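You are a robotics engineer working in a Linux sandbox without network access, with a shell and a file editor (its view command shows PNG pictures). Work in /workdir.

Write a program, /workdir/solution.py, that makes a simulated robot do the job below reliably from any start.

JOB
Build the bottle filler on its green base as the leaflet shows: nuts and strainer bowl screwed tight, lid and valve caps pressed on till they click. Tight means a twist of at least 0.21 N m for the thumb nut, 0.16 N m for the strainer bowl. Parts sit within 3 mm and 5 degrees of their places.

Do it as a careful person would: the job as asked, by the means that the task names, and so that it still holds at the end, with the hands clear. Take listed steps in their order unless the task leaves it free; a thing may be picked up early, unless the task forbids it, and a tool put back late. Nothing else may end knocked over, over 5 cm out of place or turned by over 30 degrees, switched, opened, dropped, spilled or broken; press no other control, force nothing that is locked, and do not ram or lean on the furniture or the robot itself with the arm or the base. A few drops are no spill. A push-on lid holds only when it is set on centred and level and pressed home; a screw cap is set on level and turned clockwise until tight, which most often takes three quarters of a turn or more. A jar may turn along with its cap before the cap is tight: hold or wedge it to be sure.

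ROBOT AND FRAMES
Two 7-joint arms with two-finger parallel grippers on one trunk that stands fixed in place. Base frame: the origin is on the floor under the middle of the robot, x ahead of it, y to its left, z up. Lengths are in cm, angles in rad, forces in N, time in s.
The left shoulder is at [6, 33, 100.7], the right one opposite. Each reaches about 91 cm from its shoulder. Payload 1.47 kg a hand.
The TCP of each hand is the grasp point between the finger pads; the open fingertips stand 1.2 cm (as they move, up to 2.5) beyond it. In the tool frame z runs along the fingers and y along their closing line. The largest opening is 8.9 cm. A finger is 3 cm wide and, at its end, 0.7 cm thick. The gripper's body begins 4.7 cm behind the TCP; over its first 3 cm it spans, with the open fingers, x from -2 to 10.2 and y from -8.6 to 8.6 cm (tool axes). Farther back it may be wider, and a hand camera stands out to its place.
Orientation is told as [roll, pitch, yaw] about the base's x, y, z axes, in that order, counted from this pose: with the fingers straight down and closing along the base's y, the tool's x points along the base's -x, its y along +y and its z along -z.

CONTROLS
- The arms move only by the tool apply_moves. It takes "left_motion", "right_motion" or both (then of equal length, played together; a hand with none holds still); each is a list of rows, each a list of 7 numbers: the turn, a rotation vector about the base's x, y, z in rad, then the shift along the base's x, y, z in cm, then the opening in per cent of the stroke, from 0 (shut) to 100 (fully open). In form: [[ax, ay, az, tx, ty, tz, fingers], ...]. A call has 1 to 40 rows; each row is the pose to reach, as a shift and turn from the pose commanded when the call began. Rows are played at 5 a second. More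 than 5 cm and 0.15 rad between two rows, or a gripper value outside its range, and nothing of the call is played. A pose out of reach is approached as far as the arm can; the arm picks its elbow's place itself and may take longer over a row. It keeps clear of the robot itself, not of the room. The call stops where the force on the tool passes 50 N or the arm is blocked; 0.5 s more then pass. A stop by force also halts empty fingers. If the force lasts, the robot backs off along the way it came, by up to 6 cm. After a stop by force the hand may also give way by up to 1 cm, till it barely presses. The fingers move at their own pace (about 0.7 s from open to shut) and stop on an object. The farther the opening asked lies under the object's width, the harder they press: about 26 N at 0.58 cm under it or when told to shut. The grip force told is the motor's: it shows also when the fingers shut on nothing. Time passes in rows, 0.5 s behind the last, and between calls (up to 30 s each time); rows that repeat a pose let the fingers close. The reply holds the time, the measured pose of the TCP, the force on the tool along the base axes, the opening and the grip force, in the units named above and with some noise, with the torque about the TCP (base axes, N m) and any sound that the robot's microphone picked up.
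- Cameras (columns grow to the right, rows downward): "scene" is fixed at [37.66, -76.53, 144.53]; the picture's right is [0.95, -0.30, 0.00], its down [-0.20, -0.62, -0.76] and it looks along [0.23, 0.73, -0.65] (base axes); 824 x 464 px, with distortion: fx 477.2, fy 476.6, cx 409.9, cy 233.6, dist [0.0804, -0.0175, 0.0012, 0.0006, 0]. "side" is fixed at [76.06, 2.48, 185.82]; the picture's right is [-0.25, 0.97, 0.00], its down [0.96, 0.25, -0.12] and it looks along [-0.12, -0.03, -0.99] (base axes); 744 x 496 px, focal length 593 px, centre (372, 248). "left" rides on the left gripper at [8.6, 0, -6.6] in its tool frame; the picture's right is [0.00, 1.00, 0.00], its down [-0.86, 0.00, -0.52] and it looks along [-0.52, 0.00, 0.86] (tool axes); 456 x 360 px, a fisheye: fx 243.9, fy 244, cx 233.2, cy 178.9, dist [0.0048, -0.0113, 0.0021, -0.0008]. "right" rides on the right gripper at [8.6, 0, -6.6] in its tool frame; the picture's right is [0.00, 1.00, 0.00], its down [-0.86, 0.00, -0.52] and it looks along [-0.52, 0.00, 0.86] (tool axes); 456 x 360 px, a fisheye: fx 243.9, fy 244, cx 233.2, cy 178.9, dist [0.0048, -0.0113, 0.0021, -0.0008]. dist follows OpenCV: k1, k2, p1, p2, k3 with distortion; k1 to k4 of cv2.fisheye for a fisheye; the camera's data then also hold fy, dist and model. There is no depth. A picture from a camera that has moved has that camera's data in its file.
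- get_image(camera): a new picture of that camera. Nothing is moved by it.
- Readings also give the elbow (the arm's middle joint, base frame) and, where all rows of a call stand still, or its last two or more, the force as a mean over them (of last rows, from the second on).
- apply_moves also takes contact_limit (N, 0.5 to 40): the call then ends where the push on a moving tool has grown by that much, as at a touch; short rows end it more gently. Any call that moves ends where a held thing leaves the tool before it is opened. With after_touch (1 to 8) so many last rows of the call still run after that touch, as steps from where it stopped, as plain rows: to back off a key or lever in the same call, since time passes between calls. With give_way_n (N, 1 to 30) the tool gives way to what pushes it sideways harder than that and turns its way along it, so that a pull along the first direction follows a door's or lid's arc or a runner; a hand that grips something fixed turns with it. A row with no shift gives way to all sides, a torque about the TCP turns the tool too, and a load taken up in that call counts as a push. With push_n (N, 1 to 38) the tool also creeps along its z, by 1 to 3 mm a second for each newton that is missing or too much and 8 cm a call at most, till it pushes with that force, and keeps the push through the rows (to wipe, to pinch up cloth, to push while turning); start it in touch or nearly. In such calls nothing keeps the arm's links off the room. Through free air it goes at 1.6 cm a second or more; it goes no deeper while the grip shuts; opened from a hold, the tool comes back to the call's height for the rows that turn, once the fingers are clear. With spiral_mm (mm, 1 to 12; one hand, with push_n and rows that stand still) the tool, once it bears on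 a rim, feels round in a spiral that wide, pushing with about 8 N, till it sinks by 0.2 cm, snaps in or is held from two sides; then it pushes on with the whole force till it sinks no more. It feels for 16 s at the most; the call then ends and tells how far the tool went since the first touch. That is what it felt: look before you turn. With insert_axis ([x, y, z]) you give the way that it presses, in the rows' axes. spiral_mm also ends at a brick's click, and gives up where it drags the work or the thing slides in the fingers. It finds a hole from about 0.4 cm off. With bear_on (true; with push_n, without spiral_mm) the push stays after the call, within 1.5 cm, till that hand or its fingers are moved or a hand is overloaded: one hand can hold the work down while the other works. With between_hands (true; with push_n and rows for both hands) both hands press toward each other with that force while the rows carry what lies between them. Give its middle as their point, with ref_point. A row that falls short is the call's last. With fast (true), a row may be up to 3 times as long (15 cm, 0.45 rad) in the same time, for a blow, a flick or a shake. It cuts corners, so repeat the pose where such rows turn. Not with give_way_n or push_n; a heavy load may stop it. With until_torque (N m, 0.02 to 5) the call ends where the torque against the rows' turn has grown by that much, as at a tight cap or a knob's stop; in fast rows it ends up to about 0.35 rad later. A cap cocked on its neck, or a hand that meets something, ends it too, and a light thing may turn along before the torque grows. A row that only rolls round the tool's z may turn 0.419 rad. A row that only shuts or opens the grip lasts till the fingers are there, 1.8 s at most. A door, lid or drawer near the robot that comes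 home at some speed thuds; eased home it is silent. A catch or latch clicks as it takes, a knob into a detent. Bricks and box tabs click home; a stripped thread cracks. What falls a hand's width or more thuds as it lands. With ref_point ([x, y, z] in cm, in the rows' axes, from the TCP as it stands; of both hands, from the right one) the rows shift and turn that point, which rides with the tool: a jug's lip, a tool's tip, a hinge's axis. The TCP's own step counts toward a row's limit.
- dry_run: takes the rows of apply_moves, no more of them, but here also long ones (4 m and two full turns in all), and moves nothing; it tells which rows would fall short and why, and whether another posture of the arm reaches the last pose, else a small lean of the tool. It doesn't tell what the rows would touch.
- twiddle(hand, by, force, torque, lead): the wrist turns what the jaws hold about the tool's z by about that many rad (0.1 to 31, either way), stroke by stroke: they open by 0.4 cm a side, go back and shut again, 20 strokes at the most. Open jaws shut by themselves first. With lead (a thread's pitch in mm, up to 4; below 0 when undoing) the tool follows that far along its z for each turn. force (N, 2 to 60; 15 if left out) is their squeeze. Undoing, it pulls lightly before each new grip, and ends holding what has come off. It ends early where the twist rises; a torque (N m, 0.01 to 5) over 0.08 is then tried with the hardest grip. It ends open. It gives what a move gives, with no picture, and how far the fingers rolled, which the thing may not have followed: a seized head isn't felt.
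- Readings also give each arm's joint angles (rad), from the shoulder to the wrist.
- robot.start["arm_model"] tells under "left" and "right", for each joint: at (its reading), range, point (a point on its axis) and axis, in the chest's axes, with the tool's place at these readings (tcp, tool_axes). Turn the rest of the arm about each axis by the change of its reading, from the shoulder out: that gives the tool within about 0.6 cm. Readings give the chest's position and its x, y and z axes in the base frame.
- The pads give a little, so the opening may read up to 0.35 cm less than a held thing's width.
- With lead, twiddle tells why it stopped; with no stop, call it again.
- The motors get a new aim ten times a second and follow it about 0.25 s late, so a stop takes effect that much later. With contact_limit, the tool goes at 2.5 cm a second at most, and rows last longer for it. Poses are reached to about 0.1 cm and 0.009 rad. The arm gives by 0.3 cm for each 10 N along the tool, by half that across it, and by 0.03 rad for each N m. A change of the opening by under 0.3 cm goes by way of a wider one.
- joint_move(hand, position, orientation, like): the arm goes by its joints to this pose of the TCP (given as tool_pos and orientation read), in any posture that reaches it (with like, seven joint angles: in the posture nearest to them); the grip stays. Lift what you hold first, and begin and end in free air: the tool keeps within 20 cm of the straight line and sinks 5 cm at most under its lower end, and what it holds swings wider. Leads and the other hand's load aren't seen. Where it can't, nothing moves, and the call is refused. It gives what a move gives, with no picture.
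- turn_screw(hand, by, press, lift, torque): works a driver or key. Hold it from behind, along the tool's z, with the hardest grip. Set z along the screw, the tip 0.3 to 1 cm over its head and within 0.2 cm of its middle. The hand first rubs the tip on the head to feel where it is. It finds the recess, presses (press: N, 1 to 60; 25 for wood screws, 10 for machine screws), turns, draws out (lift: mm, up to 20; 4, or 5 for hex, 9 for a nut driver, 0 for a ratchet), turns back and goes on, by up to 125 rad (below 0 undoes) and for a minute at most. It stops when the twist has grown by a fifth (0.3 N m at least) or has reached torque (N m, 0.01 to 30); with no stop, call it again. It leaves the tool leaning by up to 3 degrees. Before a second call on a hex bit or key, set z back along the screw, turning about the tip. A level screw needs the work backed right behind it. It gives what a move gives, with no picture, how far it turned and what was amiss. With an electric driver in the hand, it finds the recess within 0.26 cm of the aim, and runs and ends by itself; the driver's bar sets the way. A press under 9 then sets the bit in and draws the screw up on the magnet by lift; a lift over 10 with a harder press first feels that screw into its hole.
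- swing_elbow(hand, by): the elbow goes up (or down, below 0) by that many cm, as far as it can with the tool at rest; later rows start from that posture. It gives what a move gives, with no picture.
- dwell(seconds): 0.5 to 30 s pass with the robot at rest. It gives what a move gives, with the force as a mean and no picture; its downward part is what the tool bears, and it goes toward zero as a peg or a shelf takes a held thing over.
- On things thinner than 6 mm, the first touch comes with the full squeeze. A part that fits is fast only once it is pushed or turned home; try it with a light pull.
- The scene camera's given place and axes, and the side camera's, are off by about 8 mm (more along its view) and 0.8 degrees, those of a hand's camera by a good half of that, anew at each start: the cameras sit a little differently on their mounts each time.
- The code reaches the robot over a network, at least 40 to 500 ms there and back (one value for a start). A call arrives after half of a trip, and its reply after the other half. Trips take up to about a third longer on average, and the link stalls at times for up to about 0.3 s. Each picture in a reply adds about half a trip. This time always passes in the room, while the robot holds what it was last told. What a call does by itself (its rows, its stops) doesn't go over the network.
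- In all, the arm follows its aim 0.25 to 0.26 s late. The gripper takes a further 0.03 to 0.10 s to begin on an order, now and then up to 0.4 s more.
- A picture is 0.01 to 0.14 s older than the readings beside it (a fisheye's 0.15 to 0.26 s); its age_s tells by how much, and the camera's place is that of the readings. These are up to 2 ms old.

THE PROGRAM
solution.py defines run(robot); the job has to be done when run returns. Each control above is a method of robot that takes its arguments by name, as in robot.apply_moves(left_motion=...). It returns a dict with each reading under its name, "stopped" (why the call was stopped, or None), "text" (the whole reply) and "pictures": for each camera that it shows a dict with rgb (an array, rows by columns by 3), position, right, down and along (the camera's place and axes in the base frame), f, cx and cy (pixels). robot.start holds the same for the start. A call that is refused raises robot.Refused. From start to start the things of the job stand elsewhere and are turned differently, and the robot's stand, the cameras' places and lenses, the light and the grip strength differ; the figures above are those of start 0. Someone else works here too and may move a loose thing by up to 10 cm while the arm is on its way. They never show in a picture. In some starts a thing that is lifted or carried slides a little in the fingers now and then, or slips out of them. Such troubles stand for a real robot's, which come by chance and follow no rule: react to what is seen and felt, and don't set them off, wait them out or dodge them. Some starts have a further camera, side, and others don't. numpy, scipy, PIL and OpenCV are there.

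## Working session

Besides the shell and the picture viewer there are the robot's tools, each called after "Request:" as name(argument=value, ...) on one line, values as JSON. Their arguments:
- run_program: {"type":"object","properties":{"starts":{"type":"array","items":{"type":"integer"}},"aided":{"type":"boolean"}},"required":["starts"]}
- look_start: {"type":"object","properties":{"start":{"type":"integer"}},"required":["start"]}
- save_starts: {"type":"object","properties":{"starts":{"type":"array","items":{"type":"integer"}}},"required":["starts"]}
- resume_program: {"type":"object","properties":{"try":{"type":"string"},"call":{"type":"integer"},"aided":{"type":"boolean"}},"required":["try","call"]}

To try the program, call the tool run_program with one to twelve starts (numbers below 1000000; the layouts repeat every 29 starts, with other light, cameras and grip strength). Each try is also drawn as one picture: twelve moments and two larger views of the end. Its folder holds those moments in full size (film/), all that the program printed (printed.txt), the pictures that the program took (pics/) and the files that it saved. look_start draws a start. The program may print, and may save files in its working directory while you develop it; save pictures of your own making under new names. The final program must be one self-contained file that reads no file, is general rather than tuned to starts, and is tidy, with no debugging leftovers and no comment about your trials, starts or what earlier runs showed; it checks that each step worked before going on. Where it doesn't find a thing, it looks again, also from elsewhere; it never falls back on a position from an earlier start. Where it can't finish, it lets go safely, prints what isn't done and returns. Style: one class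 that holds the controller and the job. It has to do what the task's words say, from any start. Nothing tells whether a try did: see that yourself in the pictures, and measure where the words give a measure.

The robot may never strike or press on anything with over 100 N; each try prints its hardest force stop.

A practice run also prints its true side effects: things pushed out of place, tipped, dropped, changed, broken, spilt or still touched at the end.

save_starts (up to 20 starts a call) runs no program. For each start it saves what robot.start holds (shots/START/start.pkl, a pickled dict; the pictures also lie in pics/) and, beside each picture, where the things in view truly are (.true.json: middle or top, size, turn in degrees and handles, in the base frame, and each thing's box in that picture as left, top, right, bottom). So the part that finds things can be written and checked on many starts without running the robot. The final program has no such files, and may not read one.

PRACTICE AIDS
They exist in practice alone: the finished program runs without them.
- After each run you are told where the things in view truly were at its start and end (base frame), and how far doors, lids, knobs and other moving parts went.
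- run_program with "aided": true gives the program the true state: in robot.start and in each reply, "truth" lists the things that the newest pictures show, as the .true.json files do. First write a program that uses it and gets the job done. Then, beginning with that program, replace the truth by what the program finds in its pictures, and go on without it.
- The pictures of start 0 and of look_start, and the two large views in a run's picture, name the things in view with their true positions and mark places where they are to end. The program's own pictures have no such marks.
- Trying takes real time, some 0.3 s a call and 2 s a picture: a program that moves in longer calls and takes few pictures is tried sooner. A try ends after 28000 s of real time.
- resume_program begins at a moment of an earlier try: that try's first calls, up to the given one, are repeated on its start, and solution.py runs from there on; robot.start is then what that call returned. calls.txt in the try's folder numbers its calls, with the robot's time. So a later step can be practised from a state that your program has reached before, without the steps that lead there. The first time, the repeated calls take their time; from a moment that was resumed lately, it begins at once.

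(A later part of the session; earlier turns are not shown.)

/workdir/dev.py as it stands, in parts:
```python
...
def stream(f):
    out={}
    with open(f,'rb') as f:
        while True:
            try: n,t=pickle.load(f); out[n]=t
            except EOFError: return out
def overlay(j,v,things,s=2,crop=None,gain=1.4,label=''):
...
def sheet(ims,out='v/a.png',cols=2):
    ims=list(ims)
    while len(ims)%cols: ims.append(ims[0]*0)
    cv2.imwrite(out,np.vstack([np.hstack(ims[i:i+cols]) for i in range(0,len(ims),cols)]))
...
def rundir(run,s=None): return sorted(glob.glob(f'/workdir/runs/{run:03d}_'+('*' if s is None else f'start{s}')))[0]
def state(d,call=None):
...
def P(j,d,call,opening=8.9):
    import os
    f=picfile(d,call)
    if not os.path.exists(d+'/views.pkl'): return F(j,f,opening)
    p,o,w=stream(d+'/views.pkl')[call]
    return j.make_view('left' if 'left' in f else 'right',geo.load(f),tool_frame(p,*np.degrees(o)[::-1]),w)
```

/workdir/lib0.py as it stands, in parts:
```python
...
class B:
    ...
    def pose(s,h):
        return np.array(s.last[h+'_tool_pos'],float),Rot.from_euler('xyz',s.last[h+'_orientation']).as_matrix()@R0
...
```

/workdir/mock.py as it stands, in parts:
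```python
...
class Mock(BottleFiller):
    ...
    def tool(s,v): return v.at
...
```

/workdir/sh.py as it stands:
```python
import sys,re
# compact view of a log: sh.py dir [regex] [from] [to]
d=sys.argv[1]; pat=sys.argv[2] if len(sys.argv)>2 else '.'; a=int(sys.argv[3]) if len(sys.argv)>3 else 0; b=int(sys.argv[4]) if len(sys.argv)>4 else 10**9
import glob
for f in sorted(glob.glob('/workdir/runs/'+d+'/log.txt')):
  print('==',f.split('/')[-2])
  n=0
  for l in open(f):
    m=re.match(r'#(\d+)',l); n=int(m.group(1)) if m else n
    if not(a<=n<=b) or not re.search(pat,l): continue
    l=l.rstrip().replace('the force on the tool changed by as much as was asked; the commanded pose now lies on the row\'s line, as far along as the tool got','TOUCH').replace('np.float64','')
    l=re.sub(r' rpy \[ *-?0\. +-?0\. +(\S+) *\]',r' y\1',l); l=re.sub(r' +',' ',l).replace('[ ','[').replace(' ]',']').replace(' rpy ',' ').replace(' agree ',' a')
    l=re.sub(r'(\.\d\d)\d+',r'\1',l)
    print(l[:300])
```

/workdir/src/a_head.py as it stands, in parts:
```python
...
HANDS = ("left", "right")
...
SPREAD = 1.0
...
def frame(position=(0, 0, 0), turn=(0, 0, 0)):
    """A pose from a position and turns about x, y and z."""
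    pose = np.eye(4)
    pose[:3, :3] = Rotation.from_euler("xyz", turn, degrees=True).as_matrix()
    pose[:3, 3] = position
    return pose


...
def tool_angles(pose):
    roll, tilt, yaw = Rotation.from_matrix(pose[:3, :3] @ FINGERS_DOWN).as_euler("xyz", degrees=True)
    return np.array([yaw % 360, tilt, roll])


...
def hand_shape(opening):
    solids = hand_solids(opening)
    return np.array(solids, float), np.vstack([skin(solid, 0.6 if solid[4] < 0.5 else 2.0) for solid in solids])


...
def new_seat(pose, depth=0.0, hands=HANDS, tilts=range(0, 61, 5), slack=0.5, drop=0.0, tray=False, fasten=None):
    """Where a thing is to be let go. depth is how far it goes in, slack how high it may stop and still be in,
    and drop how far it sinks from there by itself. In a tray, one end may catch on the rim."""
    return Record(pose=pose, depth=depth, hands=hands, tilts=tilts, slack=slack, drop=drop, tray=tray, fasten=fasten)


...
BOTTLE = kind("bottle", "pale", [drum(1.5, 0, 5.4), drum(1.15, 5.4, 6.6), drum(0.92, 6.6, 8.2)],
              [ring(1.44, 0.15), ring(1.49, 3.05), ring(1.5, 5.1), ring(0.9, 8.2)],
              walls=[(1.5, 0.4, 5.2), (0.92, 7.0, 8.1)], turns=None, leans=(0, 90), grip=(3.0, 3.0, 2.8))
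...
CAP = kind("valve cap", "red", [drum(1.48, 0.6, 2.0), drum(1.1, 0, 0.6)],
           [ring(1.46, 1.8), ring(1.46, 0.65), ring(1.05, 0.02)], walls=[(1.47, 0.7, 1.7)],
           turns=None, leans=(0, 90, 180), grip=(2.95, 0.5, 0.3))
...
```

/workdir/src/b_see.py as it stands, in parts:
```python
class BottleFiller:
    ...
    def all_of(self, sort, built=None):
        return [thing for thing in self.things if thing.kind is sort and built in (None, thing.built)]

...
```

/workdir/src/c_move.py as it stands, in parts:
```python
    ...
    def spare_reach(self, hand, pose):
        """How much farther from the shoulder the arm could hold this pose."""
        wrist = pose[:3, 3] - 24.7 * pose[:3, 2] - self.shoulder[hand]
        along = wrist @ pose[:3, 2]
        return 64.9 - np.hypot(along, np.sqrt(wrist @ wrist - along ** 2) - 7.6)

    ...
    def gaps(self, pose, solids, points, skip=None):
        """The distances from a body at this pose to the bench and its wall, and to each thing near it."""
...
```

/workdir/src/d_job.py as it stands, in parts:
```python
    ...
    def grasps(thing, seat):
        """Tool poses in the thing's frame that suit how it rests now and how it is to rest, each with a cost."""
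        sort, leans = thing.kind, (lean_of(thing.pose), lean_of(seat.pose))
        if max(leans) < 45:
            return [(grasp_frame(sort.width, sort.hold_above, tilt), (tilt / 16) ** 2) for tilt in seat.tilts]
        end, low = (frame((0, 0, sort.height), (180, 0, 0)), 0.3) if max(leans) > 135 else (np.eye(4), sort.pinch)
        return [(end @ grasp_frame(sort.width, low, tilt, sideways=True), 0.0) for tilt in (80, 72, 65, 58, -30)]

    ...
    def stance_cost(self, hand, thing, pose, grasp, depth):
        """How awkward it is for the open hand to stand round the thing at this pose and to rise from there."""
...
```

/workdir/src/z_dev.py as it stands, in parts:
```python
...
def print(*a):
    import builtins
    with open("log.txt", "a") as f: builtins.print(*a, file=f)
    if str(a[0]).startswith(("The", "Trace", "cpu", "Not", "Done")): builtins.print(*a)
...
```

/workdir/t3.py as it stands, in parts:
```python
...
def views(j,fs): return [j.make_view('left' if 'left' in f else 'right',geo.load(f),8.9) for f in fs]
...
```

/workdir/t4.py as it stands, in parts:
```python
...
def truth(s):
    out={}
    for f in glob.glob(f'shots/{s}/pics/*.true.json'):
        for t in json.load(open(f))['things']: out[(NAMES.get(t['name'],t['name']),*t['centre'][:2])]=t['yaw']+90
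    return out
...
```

```bash
cd /workdir; tail -22 runs/024_start36/log.txt | cut -c1-260; echo; tail -12 runs/024_start38/log.txt | cut -c1-260; echo; tail -12 runs/024_start32/log.txt | cut -c1-260
```

```text
#589 1432s confirm valve cap [ 67.95 -19.53  73.96] rpy [0. 0. 0.] {T[-0.05  0.03  0.04] y0 t0} [[ 67.95 -19.5   73.96] rpy [0. 0. 0.] agree 0.83 n 72] 0.97
#589 1432s pick right valve cap [ 67.95 -19.5   73.96] rpy [0. 0. 0.] {T[-0.05 -0.    0.04] y0 t0}
#594 1437s gripped 2.96 20.90 valve cap [ 67.95 -19.5   73.96] rpy [0. 0. 0.] {T[-0.05 -0.1   0.04] y1 t0} [[ 67.98 -19.66  73.77] rpy [-1.  -0.9 -0. ] agree 0.79 n 53]
#596 1439s held valve cap [ 67.91 -19.54  75.46] rpy [ 0. -0. -0.] {T[-0.01 -0.06  0.04] y1 t0} 2.96 [-0.    0.06  0.    0.   -0.   -0.  ] 0.91
#598   > heard: thud | stopped in row 10 (right hand): the held thing left the tool; the commanded pose is now the measured one
The valve cap slipped out of the fingers.
#598 1446s slipped valve cap [ 66.54 -24.45  96.39] rpy [ 0.2  0.1 -9.3]
#613 1469s confirm valve cap [ 67.95 -19.5   73.96] rpy [0. 0. 0.] [[ 67.56 -19.24  73.96] rpy [0. 0. 0.] agree 0.09 n 230] 0.00
#613 1469s confirm valve cap [69.55 -8.02 91.91] rpy [ 0.   0.  -0.1] {T[ 0.05 11.12  0.09] y44 t0} [[69.26 -8.37 91.91] rpy [ 0.   0.  -0.1] agree 0.49 n 72] 0.00
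#613 1469s found valve cap [ 64.5  -34.43  75.44] rpy [31.6 90.   0. ] {T[-0.05  0.06  0.06] y-29 t90}
#613 1469s Trace ^^^^^^^^^^^^^^^^^^^^^^^^^^^^^^^^^^^^^^^^^^^^^^^^^^^^^^^^^^^^^^^^^^^^^^^^^^^^
                                depth, **options))
                                ^^^^^^^^^^^^^^^^^^
  File "solution.py", line 1301, in install
    self.rearrange(loose[0], seat.hands[0], 0.5 * attempt)
    ~~~~~~~~~~~~~~^^^^^^^^^^^^^^^^^^^^^^^^^^^^^^^^^^^^^^^^
  File "solution.py", line 1286, in rearrange
    raise RuntimeError("can't get hold of the " + thing.kind.name)
RuntimeError: can't get hold of the valve cap

Not done (can't get hold of the valve cap): valve cap, last look
cpu 194.386096508 sim 1480.0 calls 616

#611 1526s Trace ^^^^^^^^^^^^^^^^^^^^^^^^^^^^^^^^^^^^^^^^^^^^^^^^^^^^^^^^^^^^^^^^^^^^^^^^^^^^
                                depth, **options))
                                ^^^^^^^^^^^^^^^^^^
  File "solution.py", line 1301, in install
    self.rearrange(loose[0], seat.hands[0], 0.5 * attempt)
    ~~~~~~~~~~~~~~^^^^^^^^^^^^^^^^^^^^^^^^^^^^^^^^^^^^^^^^
  File "solution.py", line 1286, in rearrange
    raise RuntimeError("can't get hold of the " + thing.kind.name)
RuntimeError: can't get hold of the valve cap

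Not done (can't get hold of the valve cap): valve cap, valve cap, last look
cpu 189.106181595 sim 1538.3 calls 614

#134 275s Trace ^^^^^^^^^^^^^^^^^^^^^^^^^^^^^^^^^^^^^^^^^^^^^^^^^^^^^^^^^^^^^^^^^^^^^^^^^^^^^^^
                                depth, **options))
                                ^^^^^^^^^^^^^^^^^^
  File "solution.py", line 1301, in install
    self.rearrange(loose[0], seat.hands[0], 0.5 * attempt)
    ~~~~~~~~~~~~~~^^^^^^^^^^^^^^^^^^^^^^^^^^^^^^^^^^^^^^^^
  File "solution.py", line 1286, in rearrange
    raise RuntimeError("can't get hold of the " + thing.kind.name)
RuntimeError: can't get hold of the bottle

Not done (can't get hold of the bottle): bottle, bottle, bottle, fetching the nuts, column, column, manifold, thumb nut, thumb nut, strainer bowl, strainer, lid, spout, spout, spout, valve cap, valve cap, valve cap, last look
cpu 60.955283494 sim 287.7 calls 137
```

```bash
cd /workdir; export OMP_NUM_THREADS=1 OPENBLAS_NUM_THREADS=1; python3 - <<'E'
from dev import *
ims=[]
for s,n in ((36,613),(38,611),(32,134)):
    d=rundir(24,s); V=sorted(stream(d+'/views.pkl')); V=[v for v in V if v<=n][-3:]
    j=state(d,n)
    for k in V: ims.append(overlay(j,P(j,d,k),[],s=1.3,gain=1.2,label='%d %d'%(s,k)))
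sheet(ims,cols=3)
E
```

```text
(no output)
```

View /workdir/v/a.png

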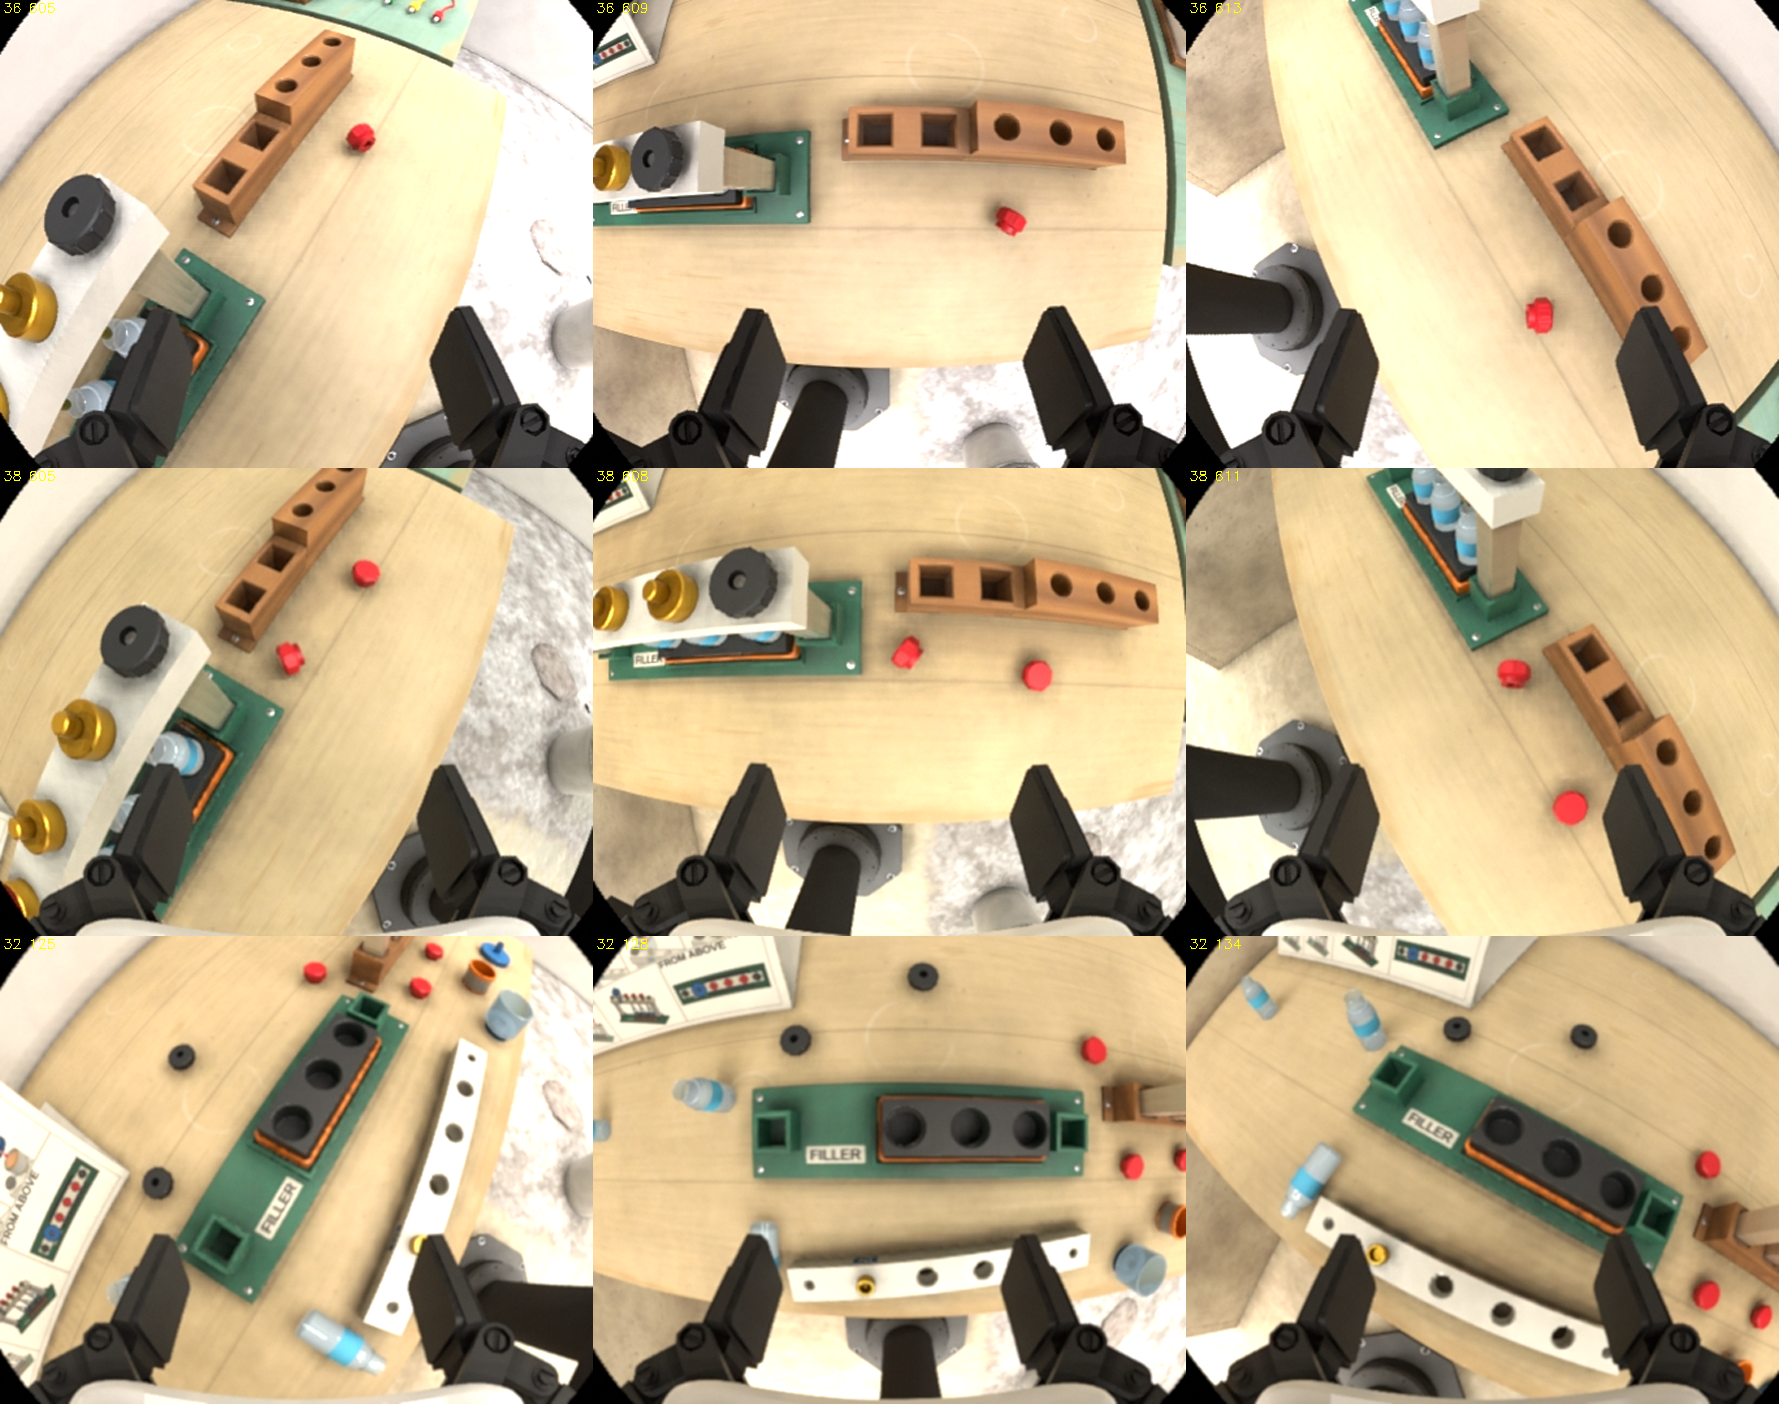

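```bash
cd /workdir; export OMP_NUM_THREADS=1 OPENBLAS_NUM_THREADS=1; cat > t1.py <<'E'
from dev import *
for s,n,sort,at,rpy in ((36,613,CAP,(64.5,-34.43,75.44),(31.6,90,0)),(32,134,BOTTLE,None,None)):
    d=rundir(24,s); j=state(d,n); j.held=None
    if at is None:
        l=[l for l in open(d+'/log.txt') if ' found ' in l][-1]; print(l)
        v=[float(x) for x in re.findall(r'-?\d+\.\d*',l.split('bottle')[1])[:6]]; at,rpy=v[:3],v[3:]
    t=min(j.all_of(sort,built=False),key=lambda t:np.linalg.norm(t.pose[:3,3]-at)); t.pose=frame(at,rpy)
    seat=new_seat(t.pose)
    for g,p in j.grasps(t,seat):
        for yaw in range(0,360,10):
            gg=frame(turn=(0,0,yaw))@g; tool=t.pose@gg; a=tool_angles(tool)
            if abs(a[2])<7 and tool[2,2]<0:
                print(yaw,tool[:3,3],a,[(h,round(j.spare_reach(h,tool),1),round(j.stance_cost(h,t,t.pose,gg,0),1)) for h in HANDS], j.gaps(tool,*hand_shape(sort.width+SPREAD)))
E
python3 t1.py
```

```text
180 [ 66.38 -35.59  77.01] [148.4 -10.    0. ] [('left', np.float64(-23.1), inf), ('right', np.float64(8.2), np.float64(inf))] [ 0.42 -0.    0.5 ]
180 [ 66.62 -35.73  77.13] [148.4 -18.    0. ] [('left', np.float64(-26.8), inf), ('right', np.float64(4.7), np.float64(inf))] [ 0.41 -0.62  0.49]
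180 [ 66.8  -35.85  77.19] [148.4 -25.    0. ] [('left', np.float64(-30.1), inf), ('right', np.float64(1.7), np.float64(inf))] [ 0.4  -1.11  0.49]
180 [ 66.95 -35.94  77.2 ] [148.4 -32.    0. ] [('left', np.float64(-33.2), inf), ('right', np.float64(-1.2), inf)] [ 0.39 -1.36  0.49]
0 [ 67.22 -36.1   76.85] [328.4  60.    0. ] [('left', np.float64(-44.1), inf), ('right', np.float64(-11.6), inf)] [ 0.35 -2.04  0.49]
#134 275s found bottle [60.51 16.9  75.52] rpy [-174.9   90.     0. ] {T[ 0.08  0.04 -0.02] y-5 t90}

180 [55.82 17.32 77.06] [354.9 -10.    0. ] [('left', np.float64(24.3), inf), ('right', np.float64(4.3), inf)] [ 0.42 -0.42  0.5 ]
180 [55.54 17.34 77.18] [354.9 -18.    0. ] [('left', np.float64(27.6), inf), ('right', np.float64(6.3), inf)] [ 0.41 -0.4   0.5 ]
180 [55.33 17.36 77.24] [354.9 -25.    0. ] [('left', np.float64(30.0), inf), ('right', np.float64(7.8), inf)] [ 0.4  -0.39  0.5 ]
180 [55.15 17.38 77.26] [354.9 -32.    0. ] [('left', np.float64(31.9), inf), ('right', np.float64(9.1), inf)] [ 0.39 -0.38  0.5 ]
0 [54.85 17.41 76.9 ] [174.9  60.    0. ] [('left', np.float64(34.0), np.float64(inf)), ('right', np.float64(11.5), np.float64(inf))] [ 0.35 -0.36  0.5 ]
```

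```bash
cd /workdir; python3 sh.py '023_*' 'DROPPED|found|Trace' | cut -c1-170; python3 sh.py '024_start35' 'found|missed|Not done' | cut -c1-170;  python3 sh.py '024_start29' 'found|missed|slipped' | cut -c1-170; python3 - <<'E'
import pickle
from dev import *
T=stream(rundir(24,29)+'/truth.pkl'); n=max(T)
for t in T[n]: print(t)
E
```

```text
== 023_start26
#144 292s DROPPED bottle [69.76 3.19 81.34] y-0.
#158 315s found bottle [77.54 15.91 75.47] [65.1 90. 0.] {T[-0.07 0.11 0.03] y114 t90}
Trace 158 bottle y", line 1300, in install
#169 341s DROPPED bottle [69.45 2.95 81.38] [-0.1 -0.1 -0.]
#180 356s found bottle [69.33 3. 75.77] y-0.1 {T[3.97 6.5 -0.77] y44 t0}
#192 380s found bottle [69.33 3. 75.77] y-0.1 {T[3.97 6.5 -0.77] y44 t0}
#204 404s found bottle [69.32 3.01 75.77] y-0.1 {T[3.98 6.49 -0.77] y44 t0}
#216 427s found bottle [69.3 2.96 75.77] y-0.1 {T[4. 6.54 -0.77] y44 t0}
#228 450s found bottle [69.29 2.99 75.77] y-0.1 {T[4.01 6.51 -0.77] y44 t0}
#240 471s found bottle [69.28 3.06 75.77] y-0.1 {T[4.02 6.44 -0.77] y44 t0}
#252 492s found bottle [49.94 7.99 75.47] [162.8 90. 0.]
#271 528s found bottle [75.12 9.68 73.97] y0. {T[-1.82 -0.18 1.03] y44 t0}
Trace 271 bottle ^^^^^^^^^^^^^^^^^^^^^^^^^^^^^^^^^^^^^^^^^^^^^^^^^^^^^^^^^^^^^^^^^
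Trace 271 fetching the nuts ile "solution.py", line 1375, in fetch_nuts
#284 562s DROPPED column [64.15 -7.09 102.86] [-0.1 0.3 -39.9]
Trace 387 column on.py", line 979, in find_missed
== 023_start27
#148 268s DROPPED bottle [70.56 0.05 81.5] [0.3 -0.2 -43.3] {T[-1.14 -8.15 -5.7] y-47 t0}
#165 293s found bottle [69.58 -2.24 75.82] y0.2 {T[-0.18 -5.86 -0.02] y-47 t0}
#183 326s found bottle [69.49 -2.41 75.82] y0.2 {T[-0.09 -5.69 -0.02] y-47 t0}
#199 355s found bottle [69.49 -2.43 75.82] y0.2 {T[-0.09 -5.67 -0.02] y-47 t0}
#215 385s found bottle [69.49 -2.51 75.82] y0.2 {T[-0.09 -5.59 -0.02] y-47 t0}
#231 416s found bottle [69.48 -2.5 75.82] y0.2 {T[-0.08 -5.6 -0.02] y-47 t0}
#247 445s found bottle [69.49 -2.44 75.82] y0.2 {T[-0.09 -5.66 -0.02] y-47 t0}
#263 473s found bottle [69.48 -2.42 75.82] y0.2 {T[-0.08 -5.68 -0.02] y-47 t0}
#279 501s found bottle [69.46 -2.44 75.82] y0.2 {T[-0.06 -5.66 -0.02] y-47 t0}
Trace 279 bottle ^^^^^^^^^^^^^^^^^^^^^^^^^^^^^^^^^^^^^^^^^^^^^^^^^^^^^^^^^^^^^^^^^
#294 530s DROPPED bottle [70.55 10.76 81.56] [0. -0.2 -24.5]
#308 548s found bottle [72.38 20.31 74.02] y0. {T[-0.08 -0.01 -0.02] y-9 t0}
#322 573s found bottle [69.47 -2.46 75.82] y0.2 {T[-0.07 -5.64 -0.02] y-47 t0}
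#385 674s DROPPED thumb nut [59. -43.58 89.74] [0.2 -0.2 -7.9]
#402 699s found thumb nut [65.31 -28.3 75.54] [-93.1 90. 0.] {T[-0.07 0.15 0.16] y48 t136}
Trace 402 fetching the nuts ile "solution.py", line 1375, in fetch_nuts
#414 726s DROPPED column [64.94 -2.45 84.93] [-0.1 -0.1 -53.2]
#428 748s found column [74.3 -27.34 74.62] y1.7 {T[-1.3 4.84 -0.02] y0 t0}
#445 778s found column [73.74 -28.05 74.62] y-0.1 {T[-0.74 5.55 -0.02] y0 t0}
Trace 555 column on.py", line 979, in find_missed
#571 986s found bottle [69.79 -2.42 75.82] y0.2 {T[-0.19 -5.58 -0.02] y-59 t0}
#587 1011s found bottle [69.78 -2.56 75.82] y0.2 {T[-0.18 -5.44 -0.02] y-59 t0}
#603 1036s found bottle [69.77 -2.55 75.82] y0.2 {T[-0.17 -5.45 -0.02] y-59 t0}
#619 1061s found bottle [69.74 -2.55 75.82] y0.2 {T[-0.14 -5.45 -0.02] y-59 t0}
#635 1086s found bottle [69.72 -2.61 75.82] y0.2 {T[-0.12 -5.39 -0.02] y-59 t0}
== 024_start35
 self.find_missed()
 File "solution.py", line 980, in find_missed
Not done (can't find the column): column, manifold, thumb nut, thumb nut, strainer bowl, strainer, lid, spout, spout, spout, valve cap, valve cap, valve cap, last look
== 024_start29
The thumb nut slipped out of the fingers.
#197 349s slipped thumb nut [67.69 25.5 77.01] [-0.1 -0.2 0.1]
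#214 376s found thumb nut [68.49 25.13 74.01] y0. {T[0.01 -0.03 -0.06] y247 t180}
The column slipped out of the fingers.
#295 516s slipped column [72.98 -22.38 79.37] [0.1 -0.1 1.1] {T[0.04 0. -4.77] y1 t0}
#306 533s found column [72.93 -22.55 74.61] y-0.1 {T[-0.03 0.05 -0.01] y0 t0}
#471 1091s found thumb nut [48.13 11.62 75.53] [-1.7 90. 0.]
#545 1203s found thumb nut [49.78 2.29 75.53] [-178.7 90. 0.]
#550 1214s missed thumb nut [49.78 2.29 75.53] [-178.7 90. 0.] 0.00
#619 1316s found thumb nut [49.66 2.31 75.53] [-179.6 90. 0.]
#624 1329s missed thumb nut [49.66 2.31 75.53] [-179.6 90. 0.] 0.00
#693 1435s found thumb nut [49.92 2.05 75.53] [-163.3 90. 0.]
#698 1450s missed thumb nut [49.92 2.05 75.53] [-163.3 90. 0.] 0.00
#770 1564s found thumb nut [49.72 2.34 75.53] [179.6 90. 0.]
#775 1576s missed thumb nut [49.72 2.34 75.53] [179.6 90. 0.] 0.00
#847 1685s found thumb nut [49.93 2.39 75.53] [168.8 90. 0.]
#852 1698s missed thumb nut [49.93 2.39 75.53] [168.8 90. 0.] 0.00
#920 1801s found thumb nut [48.5 -0.21 75.53] [-177. 90. 0.]
{'name': 'drip pan', 'centre': [69.6, -2.6, 75.9], 'size': [15.6, 5.6, 1.8], 'yaw': -90.0, 'tilt': 0, 'foot_top_z': [75.0, 76.8]}
{'name': 'bottle nest', 'centre': [69.6, -2.6, 76.8], 'size': [14.8, 4.8, 2.8], 'yaw': 90.0, 'tilt': 0, 'foot_top_z': [75.4, 78.2]}
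{'name': 'sample bottle', 'centre': [69.6, -8.1, 79.9], 'size': [3.0, 3.0, 8.2], 'yaw': -96.0, 'tilt': 0, 'foot_top_z': [75.8, 84.0]}
{'name': 'sample bottle', 'centre': [69.7, 2.9, 79.9], 'size': [3.0, 3.0, 8.2], 'yaw': -117.0, 'tilt': 0, 'foot_top_z': [75.8, 84.0]}
{'name': 'sample bottle', 'centre': [69.7, -2.6, 79.9], 'size': [3.0, 3.0, 8.2], 'yaw': -131.0, 'tilt': 0, 'foot_top_z': [75.8, 84.0]}
{'name': 'filler column', 'centre': [69.5, -12.5, 83.5], 'size': [2.5, 2.5, 17.0], 'yaw': -90.0, 'tilt': 0, 'foot_top_z': [75.0, 92.0]}
{'name': 'filler column', 'centre': [69.5, 14.6, 83.5], 'size': [2.5, 2.5, 17.0], 'yaw': -180.0, 'tilt': 0, 'foot_top_z': [75.0, 92.0]}
{'name': 'manifold', 'centre': [69.5, 1.0, 89.9], 'size': [31.0, 3.6, 3.8], 'yaw': -90.0, 'tilt': 0, 'foot_top_z': [88.0, 91.8]}
{'name': 'filling spout', 'centre': [73.0, -32.7, 79.3], 'size': [2.6, 2.6, 8.6], 'yaw': -90.0, 'tilt': 0, 'foot_top_z': [75.0, 83.6]}
{'name': 'filling spout', 'centre': [73.0, -37.5, 79.3], 'size': [2.6, 2.6, 8.6], 'yaw': -90.0, 'tilt': 0, 'foot_top_z': [75.0, 83.6]}
{'name': 'filling spout', 'centre': [73.0, -42.3, 79.3], 'size': [2.6, 2.6, 8.6], 'yaw': -90.0, 'tilt': 0, 'foot_top_z': [75.0, 83.6]}
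{'name': 'strainer', 'centre': [56.3, -32.5, 75.9], 'size': [4.4, 4.4, 3.8], 'yaw': -75.0, 'tilt': 0, 'foot_top_z': [74.0, 77.8]}
{'name': 'thumb nut', 'centre': [65.6, -49.6, 74.8], 'size': [3.1, 3.1, 1.7], 'yaw': -115.0, 'tilt': 0, 'foot_top_z': [74.0, 75.7]}
{'name': 'thumb nut', 'centre': [69.6, 14.6, 91.4], 'size': [3.1, 3.1, 1.7], 'yaw': -49.0, 'tilt': 180, 'foot_top_z': [90.6, 92.3]}
{'name': 'valve cap', 'centre': [62.7, -26.0, 75.0], 'size': [3.0, 3.0, 2.0], 'yaw': -90.0, 'tilt': 0, 'foot_top_z': [74.0, 76.0]}
{'name': 'valve cap', 'centre': [64.4, -33.4, 75.0], 'size': [3.0, 3.0, 2.0], 'yaw': -93.0, 'tilt': 0, 'foot_top_z': [74.0, 76.0]}
```

```bash
cd /workdir; export OMP_NUM_THREADS=1 OPENBLAS_NUM_THREADS=1; python3 - <<'E'
from dev import *
ims=[]
for r,s,n0 in ((23,26,284),(23,27,450),(24,35,None)):
    d=rundir(r,s); V=sorted(stream(d+'/views.pkl'))
    if n0 is None:
        n0=max(int(l.split()[0][1:]) for l in open(d+'/log.txt') if ' placed ' in l)
    V=[v for v in V if v>n0][:3]; print(V)
    j=state(d,n0+1)
    T=stream(d+'/truth.pkl')
    print([(t['centre'],t['yaw'],t['tilt']) for t in T[V[1]] if 'column' in t['name']])
    for k in V:
        v=P(j,d,k); im=overlay(j,v,[],s=1.3,gain=1.1,label='%d %d'%(s,k)); ims.append(im)
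sheet(ims,cols=3)
E
```

```text
[289, 292, 295]
[([73.0, -22.5, 83.1], -90.0, 0), ([49.3, -6.7, 75.2], 167.0, 90)]
[454, 458, 462]
[([73.0, -22.5, 83.1], -90.0, 0), ([65.1, -4.1, 79.0], 180.0, 82)]
[319, 323, 330]
[([58.5, -42.2, 82.5], -90.0, 0), ([69.5, 14.6, 83.5], -180.0, 0)]
```

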